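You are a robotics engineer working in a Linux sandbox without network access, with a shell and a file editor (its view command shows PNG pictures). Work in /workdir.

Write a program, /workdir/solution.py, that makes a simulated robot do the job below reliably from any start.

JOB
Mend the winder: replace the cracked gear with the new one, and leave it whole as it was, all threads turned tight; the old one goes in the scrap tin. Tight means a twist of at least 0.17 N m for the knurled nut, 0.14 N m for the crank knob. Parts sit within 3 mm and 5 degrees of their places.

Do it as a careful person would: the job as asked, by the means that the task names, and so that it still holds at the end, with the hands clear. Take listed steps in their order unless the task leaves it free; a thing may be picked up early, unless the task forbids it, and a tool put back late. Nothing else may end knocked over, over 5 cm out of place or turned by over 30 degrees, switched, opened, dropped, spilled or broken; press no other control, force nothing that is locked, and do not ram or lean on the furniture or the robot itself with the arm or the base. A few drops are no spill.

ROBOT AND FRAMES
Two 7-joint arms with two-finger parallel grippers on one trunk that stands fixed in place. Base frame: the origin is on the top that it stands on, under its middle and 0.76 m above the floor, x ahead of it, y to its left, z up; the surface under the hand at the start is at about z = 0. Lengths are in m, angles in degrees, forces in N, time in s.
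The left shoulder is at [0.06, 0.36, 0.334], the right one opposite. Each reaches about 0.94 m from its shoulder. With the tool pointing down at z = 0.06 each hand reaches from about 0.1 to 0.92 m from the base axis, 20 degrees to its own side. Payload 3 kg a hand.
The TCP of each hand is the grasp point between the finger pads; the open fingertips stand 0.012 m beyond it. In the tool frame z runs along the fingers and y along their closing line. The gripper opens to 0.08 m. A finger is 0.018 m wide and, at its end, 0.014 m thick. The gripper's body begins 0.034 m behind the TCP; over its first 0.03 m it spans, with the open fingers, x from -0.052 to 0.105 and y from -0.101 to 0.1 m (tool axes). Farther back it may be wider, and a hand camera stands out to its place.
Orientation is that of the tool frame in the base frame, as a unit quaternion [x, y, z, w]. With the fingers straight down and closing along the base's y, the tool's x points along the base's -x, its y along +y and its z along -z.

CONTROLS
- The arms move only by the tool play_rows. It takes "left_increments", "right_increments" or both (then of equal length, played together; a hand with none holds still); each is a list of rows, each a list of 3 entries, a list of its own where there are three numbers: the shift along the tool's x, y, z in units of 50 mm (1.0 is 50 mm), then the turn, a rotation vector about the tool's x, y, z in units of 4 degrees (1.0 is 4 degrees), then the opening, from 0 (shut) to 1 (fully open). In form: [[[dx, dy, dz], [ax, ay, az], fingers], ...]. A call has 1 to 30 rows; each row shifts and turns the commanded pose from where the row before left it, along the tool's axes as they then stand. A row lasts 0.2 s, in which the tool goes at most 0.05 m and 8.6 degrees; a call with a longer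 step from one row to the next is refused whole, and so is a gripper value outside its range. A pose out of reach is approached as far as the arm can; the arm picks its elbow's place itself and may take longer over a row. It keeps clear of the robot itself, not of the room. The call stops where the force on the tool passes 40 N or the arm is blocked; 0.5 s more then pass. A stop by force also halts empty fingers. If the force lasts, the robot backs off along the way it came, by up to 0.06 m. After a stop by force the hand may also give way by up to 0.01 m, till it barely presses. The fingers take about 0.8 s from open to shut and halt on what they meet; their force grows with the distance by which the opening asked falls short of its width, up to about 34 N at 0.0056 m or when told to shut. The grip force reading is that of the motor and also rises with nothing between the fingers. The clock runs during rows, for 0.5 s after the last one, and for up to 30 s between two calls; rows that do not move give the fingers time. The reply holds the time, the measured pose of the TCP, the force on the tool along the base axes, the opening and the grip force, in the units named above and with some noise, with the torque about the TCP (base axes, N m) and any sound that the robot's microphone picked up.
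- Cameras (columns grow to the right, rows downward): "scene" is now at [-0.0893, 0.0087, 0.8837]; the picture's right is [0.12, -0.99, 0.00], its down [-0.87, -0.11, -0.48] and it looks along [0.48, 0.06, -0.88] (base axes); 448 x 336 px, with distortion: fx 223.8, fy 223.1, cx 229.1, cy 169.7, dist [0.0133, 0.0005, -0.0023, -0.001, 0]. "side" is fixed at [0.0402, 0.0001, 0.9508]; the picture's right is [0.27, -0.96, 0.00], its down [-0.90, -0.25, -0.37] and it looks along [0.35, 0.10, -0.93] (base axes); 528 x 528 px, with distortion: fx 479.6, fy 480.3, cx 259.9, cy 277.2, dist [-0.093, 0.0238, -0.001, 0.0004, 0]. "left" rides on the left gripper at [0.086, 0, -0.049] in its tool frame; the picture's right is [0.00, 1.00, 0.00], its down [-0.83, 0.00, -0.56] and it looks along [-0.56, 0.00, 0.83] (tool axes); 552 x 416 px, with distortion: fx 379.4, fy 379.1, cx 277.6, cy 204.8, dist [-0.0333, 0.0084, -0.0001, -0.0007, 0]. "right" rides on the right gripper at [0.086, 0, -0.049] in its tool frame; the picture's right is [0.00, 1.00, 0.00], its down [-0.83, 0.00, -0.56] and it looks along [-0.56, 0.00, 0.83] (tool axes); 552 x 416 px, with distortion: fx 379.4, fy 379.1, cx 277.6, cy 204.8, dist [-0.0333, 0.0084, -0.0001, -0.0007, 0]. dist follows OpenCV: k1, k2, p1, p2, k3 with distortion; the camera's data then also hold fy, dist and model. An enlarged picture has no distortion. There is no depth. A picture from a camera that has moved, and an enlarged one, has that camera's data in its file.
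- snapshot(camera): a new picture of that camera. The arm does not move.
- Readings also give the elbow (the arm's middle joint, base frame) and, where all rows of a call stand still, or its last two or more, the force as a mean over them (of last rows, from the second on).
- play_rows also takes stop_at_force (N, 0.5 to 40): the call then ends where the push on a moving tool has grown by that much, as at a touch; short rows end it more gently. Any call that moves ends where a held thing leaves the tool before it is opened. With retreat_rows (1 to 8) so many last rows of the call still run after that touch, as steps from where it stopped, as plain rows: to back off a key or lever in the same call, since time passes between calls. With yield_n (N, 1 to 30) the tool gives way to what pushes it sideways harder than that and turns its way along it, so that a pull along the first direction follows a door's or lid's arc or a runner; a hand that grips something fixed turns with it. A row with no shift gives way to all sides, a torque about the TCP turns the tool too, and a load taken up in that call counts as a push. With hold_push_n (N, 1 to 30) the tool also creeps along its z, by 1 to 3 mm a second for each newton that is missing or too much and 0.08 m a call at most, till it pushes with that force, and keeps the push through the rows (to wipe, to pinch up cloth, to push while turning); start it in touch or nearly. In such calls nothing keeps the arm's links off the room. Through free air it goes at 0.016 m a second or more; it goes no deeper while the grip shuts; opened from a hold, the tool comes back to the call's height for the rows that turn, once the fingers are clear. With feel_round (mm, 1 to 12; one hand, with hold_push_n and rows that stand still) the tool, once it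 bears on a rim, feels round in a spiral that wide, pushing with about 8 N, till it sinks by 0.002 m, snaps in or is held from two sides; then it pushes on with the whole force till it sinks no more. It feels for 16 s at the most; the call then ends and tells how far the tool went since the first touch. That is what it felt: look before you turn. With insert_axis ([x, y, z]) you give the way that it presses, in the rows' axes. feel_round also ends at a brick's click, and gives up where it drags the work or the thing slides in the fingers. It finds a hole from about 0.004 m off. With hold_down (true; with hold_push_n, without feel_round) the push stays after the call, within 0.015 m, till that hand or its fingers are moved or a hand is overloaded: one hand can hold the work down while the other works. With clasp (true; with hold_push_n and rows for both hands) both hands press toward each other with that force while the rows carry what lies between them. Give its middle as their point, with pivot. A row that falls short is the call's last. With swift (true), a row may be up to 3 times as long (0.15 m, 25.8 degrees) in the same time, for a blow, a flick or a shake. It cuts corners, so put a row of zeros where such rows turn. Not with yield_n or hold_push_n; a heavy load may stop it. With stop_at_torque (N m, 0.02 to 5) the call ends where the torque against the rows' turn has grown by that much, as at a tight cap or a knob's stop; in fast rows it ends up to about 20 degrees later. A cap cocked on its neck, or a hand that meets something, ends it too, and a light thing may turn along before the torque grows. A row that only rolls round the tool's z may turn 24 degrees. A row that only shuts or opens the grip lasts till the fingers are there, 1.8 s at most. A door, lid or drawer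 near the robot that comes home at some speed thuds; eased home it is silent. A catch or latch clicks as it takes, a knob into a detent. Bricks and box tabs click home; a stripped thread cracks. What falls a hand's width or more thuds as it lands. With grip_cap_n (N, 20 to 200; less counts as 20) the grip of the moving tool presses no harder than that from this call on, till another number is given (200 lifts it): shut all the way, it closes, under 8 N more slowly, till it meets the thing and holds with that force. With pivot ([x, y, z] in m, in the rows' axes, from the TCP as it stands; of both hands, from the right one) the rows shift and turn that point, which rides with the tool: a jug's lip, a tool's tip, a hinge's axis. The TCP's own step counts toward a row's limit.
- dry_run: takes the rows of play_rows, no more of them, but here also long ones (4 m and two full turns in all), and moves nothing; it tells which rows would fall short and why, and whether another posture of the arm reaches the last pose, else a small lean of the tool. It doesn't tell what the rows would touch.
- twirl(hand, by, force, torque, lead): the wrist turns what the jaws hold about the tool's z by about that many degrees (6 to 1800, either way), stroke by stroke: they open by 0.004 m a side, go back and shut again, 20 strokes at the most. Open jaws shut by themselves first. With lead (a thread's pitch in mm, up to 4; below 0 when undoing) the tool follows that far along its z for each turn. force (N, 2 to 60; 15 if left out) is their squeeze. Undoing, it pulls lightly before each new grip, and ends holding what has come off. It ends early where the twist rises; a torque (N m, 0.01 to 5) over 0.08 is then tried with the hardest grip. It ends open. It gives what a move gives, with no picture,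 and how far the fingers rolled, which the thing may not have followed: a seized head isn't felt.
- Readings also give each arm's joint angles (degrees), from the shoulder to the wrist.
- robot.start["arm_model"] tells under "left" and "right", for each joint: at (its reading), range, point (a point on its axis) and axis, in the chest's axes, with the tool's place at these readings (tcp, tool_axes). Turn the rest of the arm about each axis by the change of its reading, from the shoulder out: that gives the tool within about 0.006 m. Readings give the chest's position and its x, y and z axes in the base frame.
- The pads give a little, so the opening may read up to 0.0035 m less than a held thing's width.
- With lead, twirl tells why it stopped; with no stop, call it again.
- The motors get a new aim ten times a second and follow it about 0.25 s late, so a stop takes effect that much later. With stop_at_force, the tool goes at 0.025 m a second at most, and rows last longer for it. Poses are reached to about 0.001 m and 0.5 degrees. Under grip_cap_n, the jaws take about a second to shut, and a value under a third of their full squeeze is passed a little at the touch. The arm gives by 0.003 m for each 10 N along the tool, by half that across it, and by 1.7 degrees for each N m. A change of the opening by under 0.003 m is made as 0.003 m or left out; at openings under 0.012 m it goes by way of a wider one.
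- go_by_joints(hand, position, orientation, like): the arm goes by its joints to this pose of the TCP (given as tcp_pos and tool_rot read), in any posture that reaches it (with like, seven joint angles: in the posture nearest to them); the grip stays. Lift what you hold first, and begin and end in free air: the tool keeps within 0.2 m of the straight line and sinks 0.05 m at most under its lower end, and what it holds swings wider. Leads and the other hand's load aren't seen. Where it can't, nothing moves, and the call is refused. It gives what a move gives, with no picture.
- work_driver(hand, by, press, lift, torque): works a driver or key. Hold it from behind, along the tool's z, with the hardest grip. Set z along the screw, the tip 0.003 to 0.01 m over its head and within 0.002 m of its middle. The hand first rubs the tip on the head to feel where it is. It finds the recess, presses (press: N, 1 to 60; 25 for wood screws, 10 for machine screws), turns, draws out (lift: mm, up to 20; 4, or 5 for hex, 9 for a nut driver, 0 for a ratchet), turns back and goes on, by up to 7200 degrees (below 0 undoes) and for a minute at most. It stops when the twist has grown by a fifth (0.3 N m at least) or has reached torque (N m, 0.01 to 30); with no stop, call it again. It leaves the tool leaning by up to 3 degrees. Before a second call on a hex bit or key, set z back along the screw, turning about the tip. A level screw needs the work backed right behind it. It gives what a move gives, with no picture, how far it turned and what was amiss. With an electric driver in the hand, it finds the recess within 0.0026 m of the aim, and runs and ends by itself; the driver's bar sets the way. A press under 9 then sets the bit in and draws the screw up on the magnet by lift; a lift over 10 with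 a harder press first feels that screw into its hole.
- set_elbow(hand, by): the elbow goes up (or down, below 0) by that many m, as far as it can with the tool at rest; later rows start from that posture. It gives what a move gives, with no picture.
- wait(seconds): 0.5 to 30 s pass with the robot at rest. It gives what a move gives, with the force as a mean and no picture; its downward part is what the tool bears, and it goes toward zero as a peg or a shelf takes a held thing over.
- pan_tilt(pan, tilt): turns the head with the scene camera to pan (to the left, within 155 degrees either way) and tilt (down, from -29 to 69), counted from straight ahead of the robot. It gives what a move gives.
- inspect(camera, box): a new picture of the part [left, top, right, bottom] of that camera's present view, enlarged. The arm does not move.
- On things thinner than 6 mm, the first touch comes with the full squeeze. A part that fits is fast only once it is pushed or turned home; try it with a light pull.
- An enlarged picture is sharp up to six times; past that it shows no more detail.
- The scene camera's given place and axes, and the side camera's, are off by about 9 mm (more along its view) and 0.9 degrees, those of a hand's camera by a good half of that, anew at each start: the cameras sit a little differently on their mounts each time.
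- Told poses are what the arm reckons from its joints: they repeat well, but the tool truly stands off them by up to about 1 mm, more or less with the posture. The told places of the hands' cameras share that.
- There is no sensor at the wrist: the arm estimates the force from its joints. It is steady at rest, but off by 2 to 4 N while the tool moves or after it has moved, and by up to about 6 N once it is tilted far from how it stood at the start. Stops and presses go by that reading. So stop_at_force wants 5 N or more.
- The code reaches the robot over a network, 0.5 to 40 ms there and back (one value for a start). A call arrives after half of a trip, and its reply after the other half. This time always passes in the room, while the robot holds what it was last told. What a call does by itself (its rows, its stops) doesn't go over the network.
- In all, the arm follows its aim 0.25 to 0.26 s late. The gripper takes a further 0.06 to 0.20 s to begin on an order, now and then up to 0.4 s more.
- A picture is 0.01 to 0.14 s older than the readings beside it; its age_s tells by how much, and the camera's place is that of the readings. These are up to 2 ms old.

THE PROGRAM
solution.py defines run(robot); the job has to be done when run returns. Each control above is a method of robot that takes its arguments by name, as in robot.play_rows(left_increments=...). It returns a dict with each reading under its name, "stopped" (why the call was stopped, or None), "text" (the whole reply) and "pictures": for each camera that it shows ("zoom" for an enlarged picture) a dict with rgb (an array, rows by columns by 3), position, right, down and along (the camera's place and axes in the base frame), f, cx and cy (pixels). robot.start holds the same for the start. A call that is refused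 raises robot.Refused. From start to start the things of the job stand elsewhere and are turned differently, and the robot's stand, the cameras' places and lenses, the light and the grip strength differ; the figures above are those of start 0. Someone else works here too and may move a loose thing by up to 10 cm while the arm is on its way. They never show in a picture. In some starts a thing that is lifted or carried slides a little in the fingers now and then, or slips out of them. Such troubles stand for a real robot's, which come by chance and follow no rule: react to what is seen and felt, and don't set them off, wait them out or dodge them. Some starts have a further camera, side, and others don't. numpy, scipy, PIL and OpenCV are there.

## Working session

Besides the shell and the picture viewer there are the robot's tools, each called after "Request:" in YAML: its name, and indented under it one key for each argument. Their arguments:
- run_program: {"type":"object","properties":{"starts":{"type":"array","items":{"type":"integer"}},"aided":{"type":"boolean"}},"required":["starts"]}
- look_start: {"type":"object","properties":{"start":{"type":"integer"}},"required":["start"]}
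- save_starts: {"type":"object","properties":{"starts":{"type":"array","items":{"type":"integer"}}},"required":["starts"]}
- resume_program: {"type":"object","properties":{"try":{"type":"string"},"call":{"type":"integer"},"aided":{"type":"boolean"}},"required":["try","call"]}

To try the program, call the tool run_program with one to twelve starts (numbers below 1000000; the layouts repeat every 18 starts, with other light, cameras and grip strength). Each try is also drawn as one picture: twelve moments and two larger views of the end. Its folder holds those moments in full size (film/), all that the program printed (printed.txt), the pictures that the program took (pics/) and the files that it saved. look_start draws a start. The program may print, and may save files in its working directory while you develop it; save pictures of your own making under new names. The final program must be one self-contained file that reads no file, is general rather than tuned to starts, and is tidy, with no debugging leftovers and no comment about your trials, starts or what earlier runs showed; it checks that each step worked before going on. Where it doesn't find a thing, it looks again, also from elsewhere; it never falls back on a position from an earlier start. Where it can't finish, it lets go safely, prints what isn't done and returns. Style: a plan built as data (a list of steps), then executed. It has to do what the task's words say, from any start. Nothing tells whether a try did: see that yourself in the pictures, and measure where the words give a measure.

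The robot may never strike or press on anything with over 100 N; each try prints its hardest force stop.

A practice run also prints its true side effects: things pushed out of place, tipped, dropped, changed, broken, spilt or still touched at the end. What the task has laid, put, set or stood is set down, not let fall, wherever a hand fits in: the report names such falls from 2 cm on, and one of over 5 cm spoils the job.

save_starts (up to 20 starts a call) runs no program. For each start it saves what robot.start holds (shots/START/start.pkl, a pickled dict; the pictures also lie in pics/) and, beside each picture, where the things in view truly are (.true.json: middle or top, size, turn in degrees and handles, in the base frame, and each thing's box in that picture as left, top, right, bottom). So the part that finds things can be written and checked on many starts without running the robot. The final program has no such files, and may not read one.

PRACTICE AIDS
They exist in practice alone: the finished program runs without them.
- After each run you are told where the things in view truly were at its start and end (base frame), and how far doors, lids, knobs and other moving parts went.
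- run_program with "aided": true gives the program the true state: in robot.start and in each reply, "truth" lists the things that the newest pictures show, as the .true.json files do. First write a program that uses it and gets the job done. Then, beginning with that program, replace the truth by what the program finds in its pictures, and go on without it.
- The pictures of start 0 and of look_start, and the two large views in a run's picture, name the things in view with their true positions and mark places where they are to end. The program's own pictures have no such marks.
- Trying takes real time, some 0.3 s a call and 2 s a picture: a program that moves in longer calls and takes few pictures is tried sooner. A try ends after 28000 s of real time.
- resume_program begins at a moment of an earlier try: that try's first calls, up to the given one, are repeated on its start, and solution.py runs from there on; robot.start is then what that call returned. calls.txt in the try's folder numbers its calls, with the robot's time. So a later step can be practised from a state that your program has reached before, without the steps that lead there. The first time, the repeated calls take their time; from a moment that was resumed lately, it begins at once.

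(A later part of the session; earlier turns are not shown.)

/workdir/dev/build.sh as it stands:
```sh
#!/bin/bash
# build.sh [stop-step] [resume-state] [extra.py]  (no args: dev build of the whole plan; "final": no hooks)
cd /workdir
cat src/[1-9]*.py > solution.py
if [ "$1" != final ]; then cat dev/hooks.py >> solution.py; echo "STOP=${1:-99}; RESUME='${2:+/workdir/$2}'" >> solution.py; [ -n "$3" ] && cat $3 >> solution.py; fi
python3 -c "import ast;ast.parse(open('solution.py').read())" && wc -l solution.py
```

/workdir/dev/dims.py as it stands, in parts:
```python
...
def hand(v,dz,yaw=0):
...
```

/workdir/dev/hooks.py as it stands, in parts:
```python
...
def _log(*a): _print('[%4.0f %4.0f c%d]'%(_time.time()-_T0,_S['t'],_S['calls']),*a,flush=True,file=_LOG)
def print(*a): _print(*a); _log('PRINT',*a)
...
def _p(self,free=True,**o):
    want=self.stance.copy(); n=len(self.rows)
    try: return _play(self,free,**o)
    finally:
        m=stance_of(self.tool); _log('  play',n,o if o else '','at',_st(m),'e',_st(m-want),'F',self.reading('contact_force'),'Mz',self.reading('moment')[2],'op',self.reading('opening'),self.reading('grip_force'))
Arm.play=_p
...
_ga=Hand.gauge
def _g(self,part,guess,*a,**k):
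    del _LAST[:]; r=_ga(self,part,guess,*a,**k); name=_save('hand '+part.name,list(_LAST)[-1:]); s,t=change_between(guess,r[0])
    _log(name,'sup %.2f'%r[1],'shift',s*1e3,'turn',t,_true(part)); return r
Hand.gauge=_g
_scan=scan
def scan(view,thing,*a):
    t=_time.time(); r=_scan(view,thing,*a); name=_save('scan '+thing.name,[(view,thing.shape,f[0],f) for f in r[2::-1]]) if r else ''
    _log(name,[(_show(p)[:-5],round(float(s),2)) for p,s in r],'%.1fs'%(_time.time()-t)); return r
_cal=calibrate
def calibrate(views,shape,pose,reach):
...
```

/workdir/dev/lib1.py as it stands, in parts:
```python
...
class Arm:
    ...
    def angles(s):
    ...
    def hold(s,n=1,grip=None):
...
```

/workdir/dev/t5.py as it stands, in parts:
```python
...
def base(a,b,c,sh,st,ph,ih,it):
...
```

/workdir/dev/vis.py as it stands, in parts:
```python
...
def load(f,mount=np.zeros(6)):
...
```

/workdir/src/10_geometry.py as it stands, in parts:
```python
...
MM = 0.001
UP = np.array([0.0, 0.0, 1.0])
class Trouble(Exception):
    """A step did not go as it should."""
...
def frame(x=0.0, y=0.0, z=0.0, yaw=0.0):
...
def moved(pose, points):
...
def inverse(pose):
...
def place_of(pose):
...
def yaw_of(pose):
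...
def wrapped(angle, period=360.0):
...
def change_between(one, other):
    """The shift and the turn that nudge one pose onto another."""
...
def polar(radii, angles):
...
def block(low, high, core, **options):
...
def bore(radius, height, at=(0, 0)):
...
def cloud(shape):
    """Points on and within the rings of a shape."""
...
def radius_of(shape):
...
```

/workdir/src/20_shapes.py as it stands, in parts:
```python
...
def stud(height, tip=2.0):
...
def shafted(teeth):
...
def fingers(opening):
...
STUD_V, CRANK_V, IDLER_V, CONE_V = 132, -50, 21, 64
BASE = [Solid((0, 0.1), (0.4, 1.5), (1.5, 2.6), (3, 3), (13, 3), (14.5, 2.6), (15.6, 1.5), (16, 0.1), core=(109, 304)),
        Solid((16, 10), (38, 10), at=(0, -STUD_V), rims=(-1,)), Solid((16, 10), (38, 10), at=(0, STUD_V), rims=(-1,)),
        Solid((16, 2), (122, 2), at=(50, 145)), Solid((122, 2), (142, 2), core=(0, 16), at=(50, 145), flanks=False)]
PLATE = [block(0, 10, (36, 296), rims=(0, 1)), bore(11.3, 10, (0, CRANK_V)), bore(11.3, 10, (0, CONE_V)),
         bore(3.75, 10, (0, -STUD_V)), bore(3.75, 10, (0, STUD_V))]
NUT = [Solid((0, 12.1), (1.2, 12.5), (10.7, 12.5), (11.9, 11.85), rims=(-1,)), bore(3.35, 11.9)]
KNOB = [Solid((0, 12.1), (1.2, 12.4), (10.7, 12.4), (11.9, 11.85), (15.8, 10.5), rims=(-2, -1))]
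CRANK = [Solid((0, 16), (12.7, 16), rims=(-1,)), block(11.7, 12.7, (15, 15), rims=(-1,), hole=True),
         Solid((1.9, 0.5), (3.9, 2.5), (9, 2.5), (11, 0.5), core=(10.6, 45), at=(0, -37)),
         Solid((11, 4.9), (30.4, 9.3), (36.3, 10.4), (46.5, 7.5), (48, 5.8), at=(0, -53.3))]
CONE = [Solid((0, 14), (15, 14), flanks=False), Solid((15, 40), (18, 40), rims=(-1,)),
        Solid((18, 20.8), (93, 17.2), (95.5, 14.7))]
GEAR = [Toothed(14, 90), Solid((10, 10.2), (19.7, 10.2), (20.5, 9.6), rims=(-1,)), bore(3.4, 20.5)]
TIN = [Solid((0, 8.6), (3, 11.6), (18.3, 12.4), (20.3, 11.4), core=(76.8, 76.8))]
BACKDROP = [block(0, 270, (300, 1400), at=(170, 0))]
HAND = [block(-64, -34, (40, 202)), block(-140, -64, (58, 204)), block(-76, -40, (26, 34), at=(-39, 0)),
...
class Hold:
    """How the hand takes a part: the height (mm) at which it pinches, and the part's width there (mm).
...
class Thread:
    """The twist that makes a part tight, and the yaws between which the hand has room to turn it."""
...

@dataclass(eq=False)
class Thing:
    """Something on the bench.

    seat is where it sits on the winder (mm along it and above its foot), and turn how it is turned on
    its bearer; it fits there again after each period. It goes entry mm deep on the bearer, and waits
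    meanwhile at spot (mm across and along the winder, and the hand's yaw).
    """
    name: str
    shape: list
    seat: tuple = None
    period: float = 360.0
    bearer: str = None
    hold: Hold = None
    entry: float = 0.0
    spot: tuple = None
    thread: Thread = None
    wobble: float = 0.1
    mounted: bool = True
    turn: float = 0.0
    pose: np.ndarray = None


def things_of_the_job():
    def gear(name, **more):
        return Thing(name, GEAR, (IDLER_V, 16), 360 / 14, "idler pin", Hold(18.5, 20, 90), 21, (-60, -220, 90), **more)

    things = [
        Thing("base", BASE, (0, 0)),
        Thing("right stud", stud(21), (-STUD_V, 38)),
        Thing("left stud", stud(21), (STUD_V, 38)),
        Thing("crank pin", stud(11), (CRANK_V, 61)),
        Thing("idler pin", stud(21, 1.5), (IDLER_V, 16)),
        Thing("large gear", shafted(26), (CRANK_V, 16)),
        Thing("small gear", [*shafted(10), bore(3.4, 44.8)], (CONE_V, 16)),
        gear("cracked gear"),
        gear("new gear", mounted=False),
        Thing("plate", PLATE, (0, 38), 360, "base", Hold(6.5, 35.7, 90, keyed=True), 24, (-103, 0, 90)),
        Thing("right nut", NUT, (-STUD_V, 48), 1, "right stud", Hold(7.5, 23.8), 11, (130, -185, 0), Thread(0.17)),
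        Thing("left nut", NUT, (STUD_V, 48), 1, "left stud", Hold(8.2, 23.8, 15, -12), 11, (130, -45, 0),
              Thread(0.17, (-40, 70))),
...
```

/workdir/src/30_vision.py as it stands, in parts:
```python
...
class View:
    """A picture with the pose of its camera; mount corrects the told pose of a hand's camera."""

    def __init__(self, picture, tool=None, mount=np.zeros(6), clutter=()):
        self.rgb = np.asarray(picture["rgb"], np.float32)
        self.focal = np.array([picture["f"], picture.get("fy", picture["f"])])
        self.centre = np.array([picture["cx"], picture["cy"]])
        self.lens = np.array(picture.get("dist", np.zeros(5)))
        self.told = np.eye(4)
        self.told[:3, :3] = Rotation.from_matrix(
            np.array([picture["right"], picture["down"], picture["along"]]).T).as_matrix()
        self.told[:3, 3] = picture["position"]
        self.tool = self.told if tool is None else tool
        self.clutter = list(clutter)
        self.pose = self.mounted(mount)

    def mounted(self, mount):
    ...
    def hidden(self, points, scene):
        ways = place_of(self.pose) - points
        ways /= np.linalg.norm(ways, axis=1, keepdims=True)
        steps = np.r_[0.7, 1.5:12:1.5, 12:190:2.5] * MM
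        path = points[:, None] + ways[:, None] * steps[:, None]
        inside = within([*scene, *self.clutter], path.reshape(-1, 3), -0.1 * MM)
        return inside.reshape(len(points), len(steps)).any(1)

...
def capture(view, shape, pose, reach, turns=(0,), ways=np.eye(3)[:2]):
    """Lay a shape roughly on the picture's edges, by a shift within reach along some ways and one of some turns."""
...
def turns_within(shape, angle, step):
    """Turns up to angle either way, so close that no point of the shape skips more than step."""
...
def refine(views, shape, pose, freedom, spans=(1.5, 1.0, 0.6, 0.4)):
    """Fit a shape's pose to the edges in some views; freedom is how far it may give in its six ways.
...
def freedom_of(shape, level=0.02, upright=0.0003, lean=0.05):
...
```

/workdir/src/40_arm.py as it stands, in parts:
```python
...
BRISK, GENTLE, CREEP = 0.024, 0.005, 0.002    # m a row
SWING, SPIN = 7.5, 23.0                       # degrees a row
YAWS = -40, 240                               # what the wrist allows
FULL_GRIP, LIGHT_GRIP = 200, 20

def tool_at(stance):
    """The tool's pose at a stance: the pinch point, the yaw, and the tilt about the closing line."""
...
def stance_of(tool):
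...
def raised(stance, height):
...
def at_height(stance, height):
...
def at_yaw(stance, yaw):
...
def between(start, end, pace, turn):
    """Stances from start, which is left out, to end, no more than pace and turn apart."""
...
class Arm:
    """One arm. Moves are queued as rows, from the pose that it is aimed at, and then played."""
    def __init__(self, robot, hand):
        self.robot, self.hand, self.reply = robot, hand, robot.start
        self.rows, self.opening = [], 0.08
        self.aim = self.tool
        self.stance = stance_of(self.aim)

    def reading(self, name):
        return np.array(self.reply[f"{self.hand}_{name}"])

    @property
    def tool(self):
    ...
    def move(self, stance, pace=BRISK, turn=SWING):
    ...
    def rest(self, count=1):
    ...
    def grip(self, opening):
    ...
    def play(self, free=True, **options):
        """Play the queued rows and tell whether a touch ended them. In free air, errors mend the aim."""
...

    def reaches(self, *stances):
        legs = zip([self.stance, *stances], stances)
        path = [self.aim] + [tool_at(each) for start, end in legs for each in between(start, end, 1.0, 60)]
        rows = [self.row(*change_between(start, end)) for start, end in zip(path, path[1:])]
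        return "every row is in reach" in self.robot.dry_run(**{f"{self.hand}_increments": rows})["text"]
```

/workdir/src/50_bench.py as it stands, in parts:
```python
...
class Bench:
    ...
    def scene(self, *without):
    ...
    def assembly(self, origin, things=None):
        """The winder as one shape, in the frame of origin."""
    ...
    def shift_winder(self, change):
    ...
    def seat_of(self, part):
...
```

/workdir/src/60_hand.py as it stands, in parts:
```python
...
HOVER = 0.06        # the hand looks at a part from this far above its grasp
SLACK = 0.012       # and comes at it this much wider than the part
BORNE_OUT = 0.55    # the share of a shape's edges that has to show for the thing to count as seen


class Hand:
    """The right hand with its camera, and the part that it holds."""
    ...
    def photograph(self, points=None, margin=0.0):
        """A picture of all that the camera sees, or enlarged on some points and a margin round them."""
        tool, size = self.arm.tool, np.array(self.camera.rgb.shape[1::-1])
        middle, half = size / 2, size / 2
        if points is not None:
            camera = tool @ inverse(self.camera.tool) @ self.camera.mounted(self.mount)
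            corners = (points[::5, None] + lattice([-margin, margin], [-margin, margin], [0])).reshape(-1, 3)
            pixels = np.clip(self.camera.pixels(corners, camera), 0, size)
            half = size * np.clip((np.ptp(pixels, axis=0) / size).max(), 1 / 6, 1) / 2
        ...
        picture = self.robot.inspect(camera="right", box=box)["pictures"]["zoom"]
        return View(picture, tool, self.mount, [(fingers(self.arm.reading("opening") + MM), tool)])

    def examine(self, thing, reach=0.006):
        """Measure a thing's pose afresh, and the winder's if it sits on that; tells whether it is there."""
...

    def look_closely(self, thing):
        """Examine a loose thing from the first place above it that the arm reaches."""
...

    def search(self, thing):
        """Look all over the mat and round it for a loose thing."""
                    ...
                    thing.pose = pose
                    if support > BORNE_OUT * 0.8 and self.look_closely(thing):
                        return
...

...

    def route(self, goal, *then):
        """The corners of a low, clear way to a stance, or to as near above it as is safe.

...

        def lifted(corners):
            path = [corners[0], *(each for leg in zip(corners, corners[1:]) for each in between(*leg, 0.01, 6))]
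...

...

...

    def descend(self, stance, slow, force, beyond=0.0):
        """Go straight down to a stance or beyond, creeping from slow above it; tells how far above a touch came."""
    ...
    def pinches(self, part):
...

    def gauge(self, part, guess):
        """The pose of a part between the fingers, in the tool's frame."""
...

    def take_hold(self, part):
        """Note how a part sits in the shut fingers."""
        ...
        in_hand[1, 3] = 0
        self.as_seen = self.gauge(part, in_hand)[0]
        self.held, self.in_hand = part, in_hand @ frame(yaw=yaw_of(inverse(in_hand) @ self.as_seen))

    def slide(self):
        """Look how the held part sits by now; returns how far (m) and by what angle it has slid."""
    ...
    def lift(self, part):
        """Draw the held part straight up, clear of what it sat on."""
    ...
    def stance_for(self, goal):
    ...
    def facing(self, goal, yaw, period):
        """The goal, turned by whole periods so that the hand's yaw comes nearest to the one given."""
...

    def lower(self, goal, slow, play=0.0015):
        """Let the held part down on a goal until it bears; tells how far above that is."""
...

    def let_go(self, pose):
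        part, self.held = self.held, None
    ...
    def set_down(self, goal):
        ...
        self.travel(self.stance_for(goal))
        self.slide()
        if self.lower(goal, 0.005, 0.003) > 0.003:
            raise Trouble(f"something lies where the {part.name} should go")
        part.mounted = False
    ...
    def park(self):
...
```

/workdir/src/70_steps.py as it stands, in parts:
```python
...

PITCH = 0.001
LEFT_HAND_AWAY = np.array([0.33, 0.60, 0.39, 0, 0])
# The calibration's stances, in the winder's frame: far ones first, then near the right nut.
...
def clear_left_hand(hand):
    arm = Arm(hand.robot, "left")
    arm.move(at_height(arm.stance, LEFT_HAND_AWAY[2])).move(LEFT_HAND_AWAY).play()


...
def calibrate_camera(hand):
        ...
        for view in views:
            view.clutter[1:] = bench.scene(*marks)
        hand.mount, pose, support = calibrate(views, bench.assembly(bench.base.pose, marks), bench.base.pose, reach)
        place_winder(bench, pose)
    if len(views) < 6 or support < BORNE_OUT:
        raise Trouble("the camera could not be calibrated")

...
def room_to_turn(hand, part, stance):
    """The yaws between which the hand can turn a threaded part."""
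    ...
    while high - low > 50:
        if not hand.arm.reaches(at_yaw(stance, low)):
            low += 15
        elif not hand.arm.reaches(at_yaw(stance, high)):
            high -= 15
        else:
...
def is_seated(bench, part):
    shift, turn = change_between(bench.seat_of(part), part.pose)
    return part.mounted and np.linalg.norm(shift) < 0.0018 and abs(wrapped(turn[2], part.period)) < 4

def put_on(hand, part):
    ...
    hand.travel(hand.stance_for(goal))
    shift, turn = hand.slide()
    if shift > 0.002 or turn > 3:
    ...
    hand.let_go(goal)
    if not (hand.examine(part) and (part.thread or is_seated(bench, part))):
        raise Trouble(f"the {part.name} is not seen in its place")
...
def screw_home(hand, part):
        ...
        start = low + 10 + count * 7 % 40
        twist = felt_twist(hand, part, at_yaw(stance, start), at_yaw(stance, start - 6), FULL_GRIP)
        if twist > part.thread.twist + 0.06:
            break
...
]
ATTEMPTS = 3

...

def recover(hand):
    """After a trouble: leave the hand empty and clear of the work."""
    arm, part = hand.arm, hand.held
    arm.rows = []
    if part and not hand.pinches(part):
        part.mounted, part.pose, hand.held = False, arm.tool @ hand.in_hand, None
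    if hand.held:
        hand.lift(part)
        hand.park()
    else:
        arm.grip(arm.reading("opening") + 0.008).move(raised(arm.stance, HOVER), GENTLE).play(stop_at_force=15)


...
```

```bash
cd /workdir && cp -r src dev/src_v1 && python3 - <<'E'
import re
def sub(f,a,b,n=1):
    s=open(f).read(); assert s.count(a)>=1,(f,a); 
    assert n!=1 or s.count(a)==1,(f,a,s.count(a))
    open(f,'w').write(s.replace(a,b))
S='src/20_shapes.py'
sub(S,"BACKDROP = [block(0, 270, (300, 1400), at=(170, 0))]","BACKDROP = [block(0, 40, (300, 1400), at=(170, 0)), block(0, 270, (300, 1400), at=(195, 0))]")
s=open(S).read(); i=s.index('@dataclass(eq=False)')
s=s[:i]+'''@dataclass(eq=False)
class Thing:
    """Something on the bench.

    seat is where it sits on the winder (mm along it and above its foot), and turn how it is turned on
    its bearer; it fits there again after each period, and may have to be felt for within doubt. It goes
    entry mm deep on the bearer, and waits meanwhile at spot (mm across and along the winder, and the
    hand's yaw). It may lean by wobble where it stands.
    """
    name: str
    shape: list
    seat: tuple = None
    period: float = 360.0
    bearer: str = None
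    hold: Hold = None
    entry: float = 0.0
    spot: tuple = None
    thread: Thread = None
    doubt: float = 0.0
    wobble: float = 0.1
    mounted: bool = True
    turn: float = 0.0
    pose: np.ndarray = None


def things_of_the_job():
    def gear(name, **more):
        return Thing(name, GEAR, (IDLER_V, 16), 360 / 14, "idler pin", Hold(18.5, 20, 90), 21, (-30, -220, 90),
                     doubt=12, **more)

    things = [
        Thing("base", BASE, (0, 0)),
        Thing("right stud", stud(21), (-STUD_V, 38)),
        Thing("left stud", stud(21), (STUD_V, 38)),
        Thing("crank pin", stud(11), (CRANK_V, 61)),
        Thing("idler pin", stud(21, 1.5), (IDLER_V, 16)),
        Thing("large gear", shafted(26), (CRANK_V, 16)),
        Thing("small gear", [*shafted(10), bore(3.4, 44.8)], (CONE_V, 16)),
        gear("cracked gear"),
        gear("new gear", mounted=False),
        Thing("plate", PLATE, (0, 38), 360, "base", Hold(6.5, 35.7, 90, keyed=True), 24, (-103, 0, 90)),
        Thing("right nut", NUT, (-STUD_V, 48), 1, "right stud", Hold(7.5, 23.8), 11, (114, -172, 0), Thread(0.17)),
        Thing("left nut", NUT, (STUD_V, 48), 1, "left stud", Hold(8.2, 23.8, 15, -12), 11, (130, -42, 0),
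              Thread(0.17, (-40, 70))),
        Thing("crank", CRANK, (CRANK_V, 48.5), 360, "large gear", Hold(8.8, 30.2, 248, keyed=True), 24, (124, -106, 0),
              doubt=6, wobble=3),
        Thing("knob", KNOB, (CRANK_V, 62.4), 1, "crank pin", Hold(7, 23.8), 10, (150, -172, 0), Thread(0.14)),
        Thing("cone", CONE, (CONE_V, 48.7), 90, "small gear", Hold(71, 35.4), 13, (130, 92, 0), doubt=48),
        Thing("tin", TIN, period=90, mounted=False),
    ]
    return {thing.name: thing for thing in things}
'''
open(S,'w').write(s)

A='src/40_arm.py'
sub(A,"YAWS = -40, 240 ","YAWS = -40, 255 ")
sub(A,"FULL_GRIP, LIGHT_GRIP = 200, 20","LIGHT_GRIP, FIRM_GRIP, FULL_GRIP = 20, 35, 200")
sub(A,'''    def reaches(self, *stances):''','''    def go_like(self, stance, joints):
        """Go to a stance in the posture nearest to some joint angles."""
        goal = tool_at(stance)
        self.reply = self.robot.go_by_joints(hand=self.hand, position=place_of(goal).tolist(), like=joints,
                                             orientation=Rotation.from_matrix(goal[:3, :3]).as_quat().tolist())
        self.rebase()
        if self.reply["stopped"] or np.linalg.norm(self.stance[:3] - stance[:3]) > 0.02:
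            raise Trouble(self.reply["stopped"] or "the arm fell short")

    def reaches(self, *stances):''')
sub(A,'''        self.rows, self.opening = [], 0.08
        self.aim = self.tool
        self.stance = stance_of(self.aim)
''','''        self.rows, self.opening = [], 0.08
        self.aim = self.stance = None
        self.rebase()

    def rebase(self):
        self.aim = self.tool
        self.stance = stance_of(self.aim)
''')
sub(A,'''            self.aim = self.tool
            self.stance = stance_of(self.aim)
            if self.reply''','''            self.rebase()
            if self.reply''')

H='src/60_hand.py'
s=open(H).read()
i=s.index('    def examine('); j=s.index('    def look_closely')
s=s[:i]+'''    def register(self, view, origin, reach, *without):
        """Measure where the winder stands by now; tells whether it was seen."""
        bench = self.bench
        firm = [thing for thing in bench.mounted() if thing not in without]
        view.others, whole = bench.scene(*firm), bench.assembly(origin, firm)
        pose, support = refine([view], whole, capture(view, whole, origin, reach), DRIFT_FREEDOM)
        if support >= GLIMPSED:
            bench.shift_winder(pose @ inverse(origin))
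        return support >= GLIMPSED

    def examine(self, thing, reach=0.006):
        """Measure a thing's pose afresh, and the winder's if it sits on that; tells whether it is there."""
        bench = self.bench
        view = self.photograph(moved(thing.pose, cloud(thing.shape)), max(0.012, 0.03 - radius_of(thing.shape)))
        if thing.mounted:
            if not self.register(view, thing.pose, reach, thing if thing.thread else None):
                return False
            if thing is bench.base:
                return True
            reach = 0.002
        view.others = bench.scene(thing)
        if thing.mounted and thing.thread:
            pose = capture(view, thing.shape, bench.seat_of(thing) @ frame(z=0.005), 0.006, ways=[UP])
            pose, support = refine([view], thing.shape, pose, freedom_of(thing.shape, 0.00003, 0.01))
        else:
            turns = turns_within(thing.shape, min(thing.period / 2, 0.3 / radius_of(thing.shape)), 1.5 * MM)
            pose = capture(view, thing.shape, thing.pose, reach, turns)
            pose, support = refine([view], thing.shape, pose, freedom_of(thing.shape, lean=thing.wobble))
        if support >= BORNE_OUT:
            thing.pose = pose if thing.wobble > 1 else frame(*place_of(pose), yaw_of(pose))
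        return support >= BORNE_OUT

'''+s[j:]
i=s.index('    def route('); j=s.index('    def descend')
s=s[:i]+'''    def route(self, goal, *then, opening=0.05):
        """The corners of a low, clear way to a stance, or to as near above it as is safe.

        None if the arm cannot follow it, and go on from there to the further stances.
        """
        bench, start, width = self.bench, self.arm.stance, self.held and self.held.hold.width * MM
        relief, body = bench.relief(0.012, 0.03, [self.held]), self.body(width or 0.08)

        def lifted(corners):
            way = []
            for leg in zip(corners, corners[1:]):
                path = [leg[0], *between(*leg, 0.01, 6)]
                height = max(relief.depth(moved(tool_at(at_height(each, 0)), body)) for each in path)
                way += [at_height(corner, max(corner[2], height)) for corner in leg]
            return way

        depth = bench.relief(0.004, 0.022, [self.held]).depth(moved(tool_at(goal), self.body(width or opening)))
        end = raised(goal, max(depth + 0.008, 0))
        low, outward = min(start[2], goal[2]), [0.1, 0, 0, 0, 0]
        turned, shifted = np.r_[start[:2], low, goal[3:]], np.r_[goal[:2], low, start[3:]]
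        out, back = at_height(start, low) + outward, at_height(goal, low) + outward
        for choices in ([[], [turned], [shifted]], [[out], [back], [(out + back) / 2], [out, back]]):
            ways = [lifted([start, *corners, goal]) for corners in choices]
            for way in sorted(ways, key=lambda way: max(corner[2] for corner in way) + 0.002 * len(way)):
                if self.arm.reaches(*way, end, *then):
                    return [*way, end]
        return None

    def travel(self, goal, opening=None):
        opening = opening or self.arm.opening
        corners = self.route(goal, opening=opening)
        if corners is None:
            raise Trouble("the arm finds no way")
        self.arm.move(corners[0])
        self.arm.opening = opening
        for corner in corners[1:]:
            if not np.allclose(corner, self.arm.stance):
                self.arm.move(corner)
        self.arm.rest().play()

    def untwist(self):
        """Work close to the trunk can wind the shoulder round; unwind it, high over the winder."""
        if abs(self.arm.reading("joint angles")[2]) > 70:
            self.travel(np.r_[self.bench.base.pose[:2, 3] + [0.02, -0.15], 0.36, 60, 0])
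            self.arm.go_like(self.arm.stance, EASY_POSTURE)

'''+s[j:]
i=s.index('    def slide('); j=s.index('    def lift')
s=s[:i]+'''    def has_slid(self):
        """Look whether the held part has slid in the fingers, and note how it sits by now."""
        part = self.held
        if not self.pinches(part):
            raise Trouble(f"the {part.name} has slipped")
        view = self.view_of_held(part, self.as_seen)
        seen, support = self.gauge(view, part, self.as_seen)
        shift, turn = map(np.linalg.norm, change_between(self.as_seen, seen))
        unmoved = refine([view], part.shape, view.tool @ self.as_seen, np.r_[[0.01 * MM] * 3, [0.01] * 3], (0.4,))[1]
        if unmoved > support - 0.05 or (shift < 0.0008 and turn < 1):
            return False
        self.in_hand, self.as_seen = self.in_hand @ inverse(self.as_seen) @ seen, seen
        return True

'''+s[j:]
i=s.index('    def gauge('); j=s.index('    def take_hold')
s=s[:i]+'''    def view_of_held(self, part, guess):
        return self.photograph(moved(self.arm.tool @ guess, cloud(part.shape)), 0.008)

    def gauge(self, view, part, guess):
        """The pose of a part between the fingers, in the tool's frame, and its support."""
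        pose = capture(view, part.shape, view.tool @ guess, 0.006, ways=view.tool[:3, [0, 2]].T)
        pose, support = refine([view], part.shape, pose, freedom_of(part.shape, upright=0.003, lean=3))
        return inverse(view.tool) @ pose, support

'''+s[j:]
s=s.replace("self.as_seen = self.gauge(part, in_hand)[0]","self.as_seen = self.gauge(self.view_of_held(part, in_hand), part, in_hand)[0]")
i=s.index('    def lower('); j=s.index('    def let_go')
s=s[:i]+'''    def lower(self, goal, slow):
        """Let the held part down on a goal until it bears; tells how far above that is."""
        gap = self.descend(self.stance_for(goal), slow, 6, 0.004)
        if not self.pinches(self.held):
            raise Trouble(f"the {self.held.name} has slipped")
        return gap

    def rub(self, reach):
        """Press the held part lightly on what it has met, and circle and rock it so that it finds its way in."""
        arm = self.arm
        middle, rock = raised(arm.stance, -0.0012), min(np.degrees(reach / radius_of(self.held.shape)) + 0.4, 4)
        for share in np.linspace(0, 1, 28):
            offset = polar(reach * min(0.4 + share, 1), 900 * share)
            arm.move(middle + np.r_[offset, 0, rock * np.sin(np.radians(1440 * share)), 0])
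        arm.move(middle).play(free=False)

    def fit_on(self, goal, play):
        """Work the held part down on its bearer, to within play of a goal; returns the pose that it went to."""
        part = self.held
        turns = [side * angle for angle in np.arange(6, part.doubt + 1, 6) for side in (1, -1)]
        for turn, reach in [(0, 0.001), (0, 0.0016), *((turn, 0.0012) for turn in turns), (0, 0.0022)]:
            trial = goal @ frame(yaw=turn)
            gap = self.lower(trial, part.entry * MM + 0.002)
            if gap > play:
                self.rub(reach)
                gap = self.lower(trial, part.entry * MM + 0.002)
            if gap <= play:
                return trial @ frame(z=max(gap, 0))
            self.arm.move(raised(self.arm.stance, 0.002)).play()
        raise Trouble(f"the {part.name} does not go down on the {part.bearer}")

'''+s[j:]
s=s.replace('''        self.slide()
        if self.lower(goal, 0.005, 0.003) > 0.003:
''','''        self.has_slid()
        if self.lower(goal, 0.008) > 0.004 and self.lower(goal, 0.008) > 0.004:
''')
s=s.replace('''BORNE_OUT = 0.55    # the share of a shape's edges that has to show for the thing to count as seen
''','''GLIMPSED = 0.45     # the share of a shape's edges that has to show for a second look to be worth it
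BORNE_OUT = 0.62    # and for the thing to count as seen
DRIFT_FREEDOM = np.array([0.02, 0.02, 0.0001, 0.02, 0.02, 0.5])
EASY_POSTURE = [65, 35, 0, 100, 0, 50, 50]
''')
s=s.replace("support > BORNE_OUT * 0.8 and","support > GLIMPSED and")
s=s.replace("return View(picture, tool, self.mount, [(fingers(self.arm.reading(\"opening\") + MM), tool)])","return View(picture, tool, self.mount, fingers(self.arm.reading(\"opening\") + MM))")
open(H,'w').write(s)

V='src/30_vision.py'
sub(V,'''    """A picture with the pose of its camera; mount corrects the told pose of a hand's camera."""

    def __init__(self, picture, tool=None, mount=np.zeros(6), clutter=()):''','''    """A picture with the pose of its camera; mount corrects the told pose of a hand's camera.

    The jaws, and the others (a scene), hide what lies behind them.
    """

    def __init__(self, picture, tool=None, mount=np.zeros(6), jaws=()):''')
sub(V,"        self.clutter = list(clutter)\n","        self.jaws, self.others = jaws, []\n")
sub(V,"[*scene, *self.clutter]","[*scene, *self.others, (self.jaws, self.tool)]")

T='src/70_steps.py'
sub(T,"LEFT_HAND_AWAY = np.array([0.33, 0.60, 0.39, 0, 0])","LEFT_HAND_AWAY, LEFT_POSTURE = np.array([0.4, 0.62, 0.443, 0, 0]), [25, -40, -47, 124, -28, 86, -12]")
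sub(T,'''    arm = Arm(hand.robot, "left")
    arm.move(at_height(arm.stance, LEFT_HAND_AWAY[2])).move(LEFT_HAND_AWAY).play()
''','''    Arm(hand.robot, "left").go_like(LEFT_HAND_AWAY, LEFT_POSTURE)
''')
sub(T,"view.clutter[1:] = bench.scene(*marks)","view.others = bench.scene(*marks)")
sub(T,"support < BORNE_OUT:\n        raise Trouble(\"the camera","support < GLIMPSED:\n        raise Trouble(\"the camera")
sub(T,"at_yaw(stance, low)):\n            low += 15","at_yaw(stance, low - 10)):\n            low += 15")
sub(T,"at_yaw(stance, high)):\n            high -= 15","at_yaw(stance, high + 10)):\n            high -= 15")
s=open(T).read()
i=s.index('    shift, turn = hand.slide()'); j=s.index('    if not (hand.examine(part) and (part.thread or')
s=s[:i]+'''    if hand.has_slid() and (part.thread or abs(hand.stance_for(goal)[4] - part.hold.tilt) > 8):
        raise Trouble(f"the {part.name} has slid in the fingers")
    if part.thread:
        low, high = room_to_turn(hand, part, arm.stance)
        hand.descend(raised(hand.stance_for(goal), part.entry * MM + 0.004), 0, 8)
        goal = hand.facing(goal, high, 1)
        arm.move(at_height(hand.stance_for(goal), arm.stance[2]), turn=SPIN).play()
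        goal = hand.fit_on(goal, THREAD_LENGTH + 0.0013)
        arm.move(raised(at_yaw(arm.stance, low), -0.001 - PITCH * (high - low) / 360), turn=SPIN).play(free=False)
        arm.grip(part.hold.width * MM + 0.01).move(at_yaw(arm.stance, yaw), turn=SPIN)
    else:
        goal = hand.fit_on(goal, 0.0015)
        part.turn = yaw_of(inverse(bearer.pose) @ goal)
    part.mounted = True
    hand.let_go(goal)
'''+s[j:]
s=s.replace("PITCH = 0.001\n","PITCH, THREAD_LENGTH = 0.001, 0.006\n")
s=s.replace("at_yaw(stance, start - 6), FULL_GRIP)","at_yaw(stance, start - 6),\n                           FIRM_GRIP if count < 8 else FULL_GRIP)")
s=s.replace("ATTEMPTS = 3","ATTEMPTS = 5")
s=s.replace('''    if part and not hand.pinches(part):
        part.mounted, part.pose, hand.held = False, arm.tool @ hand.in_hand, None
    if hand.held:
        hand.lift(part)
        hand.park()
    else:
        arm.grip(arm.reading("opening") + 0.008).move(raised(arm.stance, HOVER), GENTLE).play(stop_at_force=15)
''','''    if part and hand.pinches(part):
        hand.lift(part)
        hand.park()
        return
    hand.held = None
    arm.grip(arm.reading("opening") + 0.008).move(raised(arm.stance, HOVER), GENTLE).play(stop_at_force=15)
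    if part:
        part.mounted, part.pose = False, arm.tool @ hand.in_hand
        hand.search(part)
''')
s=s.replace('''                recover(hand)
''','''                recover(hand)
            hand.untwist()
''')
open(T,'w').write(s)

K='dev/hooks.py'
sub(K,'''def _g(self,part,guess,*a,**k):
    del _LAST[:]; r=_ga(self,part,guess,*a,**k)''','''def _g(self,view,part,guess,*a,**k):
    del _LAST[:]; r=_ga(self,view,part,guess,*a,**k)''')
sub(K,"Hand.gauge=_g\n","""Hand.gauge=_g
_hs=Hand.has_slid
def _h(self):
    r=_hs(self); _log('SLID' if r else 'firm',self.held.name,'unmoved %.2f'%_LAST[-1][3][1]); return r
Hand.has_slid=_h
""")
sub(K,"self.reading('opening'),self.reading('grip_force'))","self.reading('opening'),self.reading('grip_force'),'J',self.reading('joint angles')[[0,2,6]].round())")
E
grep -n "untwist" -B3 -A3 src/70_steps.py; python3 - <<'E'
import pickle,numpy as np
for s in range(0,18):
    d=pickle.load(open(f'/workdir/shots/{s}/start.pkl','rb')); print(s,np.round(d['left_tcp_pos'],2),np.round(d['right_tcp_pos'],2),np.round(d['right_joint angles']))
print(d['arm_model']['right']['range'])
E
```

```text
285-        try:
286-            if count:
287-                recover(hand)
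288:            hand.untwist()
289-            step[0](hand, *[hand.bench.things[name] for name in step[1:]])
290-            return True
291-        except (Trouble, hand.robot.Refused) as trouble:
0 [0.5  0.41 0.36] [ 0.62 -0.03  0.35] [26. 17.  5. 93. -2. 70. 32.]
1 [0.48 0.39 0.35] [ 0.61 -0.04  0.31] [ 25.  16.   5. 100.  -2.  64.  31.]
2 [0.49 0.27 0.41] [ 0.56 -0.13  0.37] [ 20.  -1.   5. 113.   0.  68.  24.]
3 [0.49 0.26 0.36] [ 0.51 -0.16  0.32] [ 19.  -8.   5. 130.   1.  58.  23.]
4 [0.5  0.48 0.33] [ 0.48 -0.02  0.36] [ 33.  -1.   5. 116.   0.  65.  39.]
5 [0.55 0.41 0.4 ] [ 0.48 -0.08  0.39] [ 29.  -9.   5. 121.   1.  68.  33.]
6 [0.5  0.47 0.35] [ 0.62 -0.05  0.33] [24. 16.  6. 97. -2. 66. 30.]
7 [0.53 0.39 0.36] [ 0.58 -0.14  0.41] [ 18.   1.   5. 105.  -0.  74.  23.]
8 [0.49 0.29 0.38] [ 0.56 -0.08  0.33] [ 24.   4.   5. 114.  -0.  62.  29.]
9 [0.44 0.33 0.37] [ 0.61 -0.01  0.32] [28. 19.  5. 95. -2. 66. 34.]
10 [0.49 0.46 0.33] [ 0.48 -0.04  0.38] [ 32.  -5.   5. 118.   0.  67.  36.]
11 [0.43 0.31 0.4 ] [ 0.64 -0.14  0.35] [17. 13.  5. 99. -1. 68. 22.]
12 [0.45 0.26 0.33] [ 0.57 -0.16  0.35] [ 16.  -1.   5. 117.   0.  64.  21.]
13 [0.5  0.17 0.39] [ 0.63 -0.24  0.35] [  7.   5.   4. 109.  -0.  66.  12.]
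14 [0.54 0.19 0.41] [ 0.56 -0.27  0.38] [  5.  -9.   5. 122.   1.  67.   9.]
15 [0.54 0.2  0.37] [ 0.62 -0.31  0.37] [  3.   2.   2. 111.  -0.  67.   5.]
16 [0.49 0.37 0.34] [ 0.52 -0.07  0.34] [ 28.  -1.   5. 118.   0.  62.  33.]
17 [0.53 0.15 0.36] [ 0.53 -0.34  0.37] [  2. -15.   0. 130.   0.  65.   2.]
[[-164.0, 164.0], [-99.0, 99.0], [-164.0, 164.0], [6.0, 174.0], [-164.0, 164.0], [-33.0, 179.0], [-209.0, 119.0]]
```

```bash
cd /workdir && python3 - <<'E'
def sub(f,a,b,n=1):
    s=open(f).read(); assert s.count(a)==1,(f,a,s.count(a))
    open(f,'w').write(s.replace(a,b))
T='src/70_steps.py'
sub(T,'''    Arm(hand.robot, "left").go_like(LEFT_HAND_AWAY, LEFT_POSTURE)
''','''    arm = Arm(hand.robot, "left")
    arm.move(at_height(arm.stance, LEFT_HAND_AWAY[2])).play()
    arm.go_like(LEFT_HAND_AWAY, LEFT_POSTURE)
''')
sub(T,'''        goal = hand.fit_on(goal, 0.0015)
        part.turn = yaw_of(inverse(bearer.pose) @ goal)
''','''        goal = hand.fit_on(goal, 0.0015)
''')
sub(T,"np.linalg.norm(shift) < 0.0018 and abs(wrapped(turn[2], part.period)) < 4","np.linalg.norm(shift) < 0.0018 and (abs(turn[2]) < 4 or not part.hold.keyed)")
E
dev/build.sh
```

```text
Traceback (most recent call last):
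  File "<string>", line 1, in <module>
    import ast;ast.parse(open('solution.py').read())
               ~~~~~~~~~^^^^^^^^^^^^^^^^^^^^^^^^^^^^
IndentationError: unindent does not match any outer indentation level
```

```bash
cd /workdir && sed -n 85,150p src/60_hand.py; grep -n "def " src/60_hand.py
```

```text
        thing.pose = None
        for yaw, ahead in ((90, 0.05), (0, 0.0), (180, 0.0)):
            for along in sorted(np.linspace(-0.7, 0.7, 4) * bench.mat_half[1], key=lambda each: abs(each - last)):
                stance = np.r_[moved(bench.mat, (0.02, along - ahead, 0.23)), yaw + yaw_of(bench.mat), 20]
                if not self.route(stance):
                    continue
                self.travel(stance, 0.08)
                for pose, support in scan(self.photograph(), thing, area, bench.scene())[:2]:
                    thing.pose = pose
                    if support > GLIMPSED and self.look_closely(thing):
                        return
                    thing.pose = None
        raise Trouble(f"the {thing.name} is nowhere to be seen")

    # moving

    def body(self, opening):
        """Points on the hand and on what it holds, in the tool's frame."""
        points = cloud(HAND + fingers(opening))
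        return np.vstack([points, moved(self.in_hand, cloud(self.held.shape))]) if self.held else points

    def route(self, goal, *then, opening=0.05):
        """The corners of a low, clear way to a stance, or to as near above it as is safe.

        None if the arm cannot follow it, and go on from there to the further stances.
        """
        bench, start, width = self.bench, self.arm.stance, self.held and self.held.hold.width * MM
        relief, body = bench.relief(0.012, 0.03, [self.held]), self.body(width or 0.08)

        def lifted(corners):
            way = []
            for leg in zip(corners, corners[1:]):
                path = [leg[0], *between(*leg, 0.01, 6)]
                height = max(relief.depth(moved(tool_at(at_height(each, 0)), body)) for each in path)
                way += [at_height(corner, max(corner[2], height)) for corner in leg]
            return way

        depth = bench.relief(0.004, 0.022, [self.held]).depth(moved(tool_at(goal), self.body(width or opening)))
        end = raised(goal, max(depth + 0.008, 0))
        low, outward = min(start[2], goal[2]), [0.1, 0, 0, 0, 0]
        turned, shifted = np.r_[start[:2], low, goal[3:]], np.r_[goal[:2], low, start[3:]]
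        out, back = at_height(start, low) + outward, at_height(goal, low) + outward
        for choices in ([[], [turned], [shifted]], [[out], [back], [(out + back) / 2], [out, back]]):
            ways = [lifted([start, *corners, goal]) for corners in choices]
            for way in sorted(ways, key=lambda way: max(corner[2] for corner in way) + 0.002 * len(way)):
                if self.arm.reaches(*way, end, *then):
                    return [*way, end]
        return None

    def travel(self, goal, opening=None):
        opening = opening or self.arm.opening
        corners = self.route(goal, opening=opening)
        if corners is None:
            raise Trouble("the arm finds no way")
        self.arm.move(corners[0])
        self.arm.opening = opening
        for corner in corners[1:]:
            if not np.allclose(corner, self.arm.stance):
                self.arm.move(corner)
        self.arm.rest().play()

    def untwist(self):
        """Work close to the trunk can wind the shoulder round; unwind it, high over the winder."""
        if abs(self.arm.reading("joint angles")[2]) > 70:
            self.travel(np.r_[self.bench.base.pose[:2, 3] + [0.02, -0.15], 0.36, 60, 0])
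            self.arm.go_like(self.arm.stance, EASY_POSTURE)
16:    def __init__(self, robot, bench):
24:    def photograph(self, points=None, margin=0.0):
38:    def register(self, view, origin, reach, *without):
48:    def examine(self, thing, reach=0.006):
70:    def look_closely(self, thing):
80:    def search(self, thing):
101:    def body(self, opening):
106:    def route(self, goal, *then, opening=0.05):
114:        def lifted(corners):
134:    def travel(self, goal, opening=None):
146:    def untwist(self):
152:    def descend(self, stance, slow, force, beyond=0.0):
162:    def stance_round(self, part):
178:    def approach(self, part):
199:    def pinches(self, part):
202:    def view_of_held(self, part, guess):
205:    def gauge(self, view, part, guess):
211:    def take_hold(self, part):
220:    def has_slid(self):
234:    def lifted(corners):
254:    def travel(self, goal, opening=None):
266:    def untwist(self):
272:    def descend(self, stance, slow, force, beyond=0.0):
282:    def stance_round(self, part):
298:    def approach(self, part):
319:    def pinches(self, part):
322:    def gauge(self, part, guess):
330:    def take_hold(self, part):
339:    def slide(self):
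350:    def lift(self, part):
357:    def pick(self, part):
364:    def stance_for(self, goal):
367:    def facing(self, goal, yaw, period):
371:    def lower(self, goal, slow):
378:    def rub(self, reach):
387:    def fit_on(self, goal, play):
402:    def let_go(self, pose):
407:    def free_spot(self, part):
424:    def set_down(self, goal):
436:    def park(self):
```

```bash
cd /workdir && sed -i '234,349d' src/60_hand.py && sed -n 218,240p src/60_hand.py && dev/build.sh && python3 -m pyflakes solution.py 2>/dev/null | head
```

```text
        self.held, self.in_hand = part, in_hand @ frame(yaw=yaw_of(inverse(in_hand) @ self.as_seen))

    def has_slid(self):
        """Look whether the held part has slid in the fingers, and note how it sits by now."""
        part = self.held
        if not self.pinches(part):
            raise Trouble(f"the {part.name} has slipped")
        view = self.view_of_held(part, self.as_seen)
        seen, support = self.gauge(view, part, self.as_seen)
        shift, turn = map(np.linalg.norm, change_between(self.as_seen, seen))
        unmoved = refine([view], part.shape, view.tool @ self.as_seen, np.r_[[0.01 * MM] * 3, [0.01] * 3], (0.4,))[1]
        if unmoved > support - 0.05 or (shift < 0.0008 and turn < 1):
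            return False
        self.in_hand, self.as_seen = self.in_hand @ inverse(self.as_seen) @ seen, seen
        return True

    def lift(self, part):
        """Draw the held part straight up, clear of what it sat on."""
        clear = raised(self.arm.stance, part.entry * MM + 0.003 if part.mounted else 0.01)
        if self.arm.move(clear, GENTLE).play(stop_at_force=15):
            raise Trouble(f"the {part.name} did not come up freely")
        part.mounted = False

1513 solution.py
```

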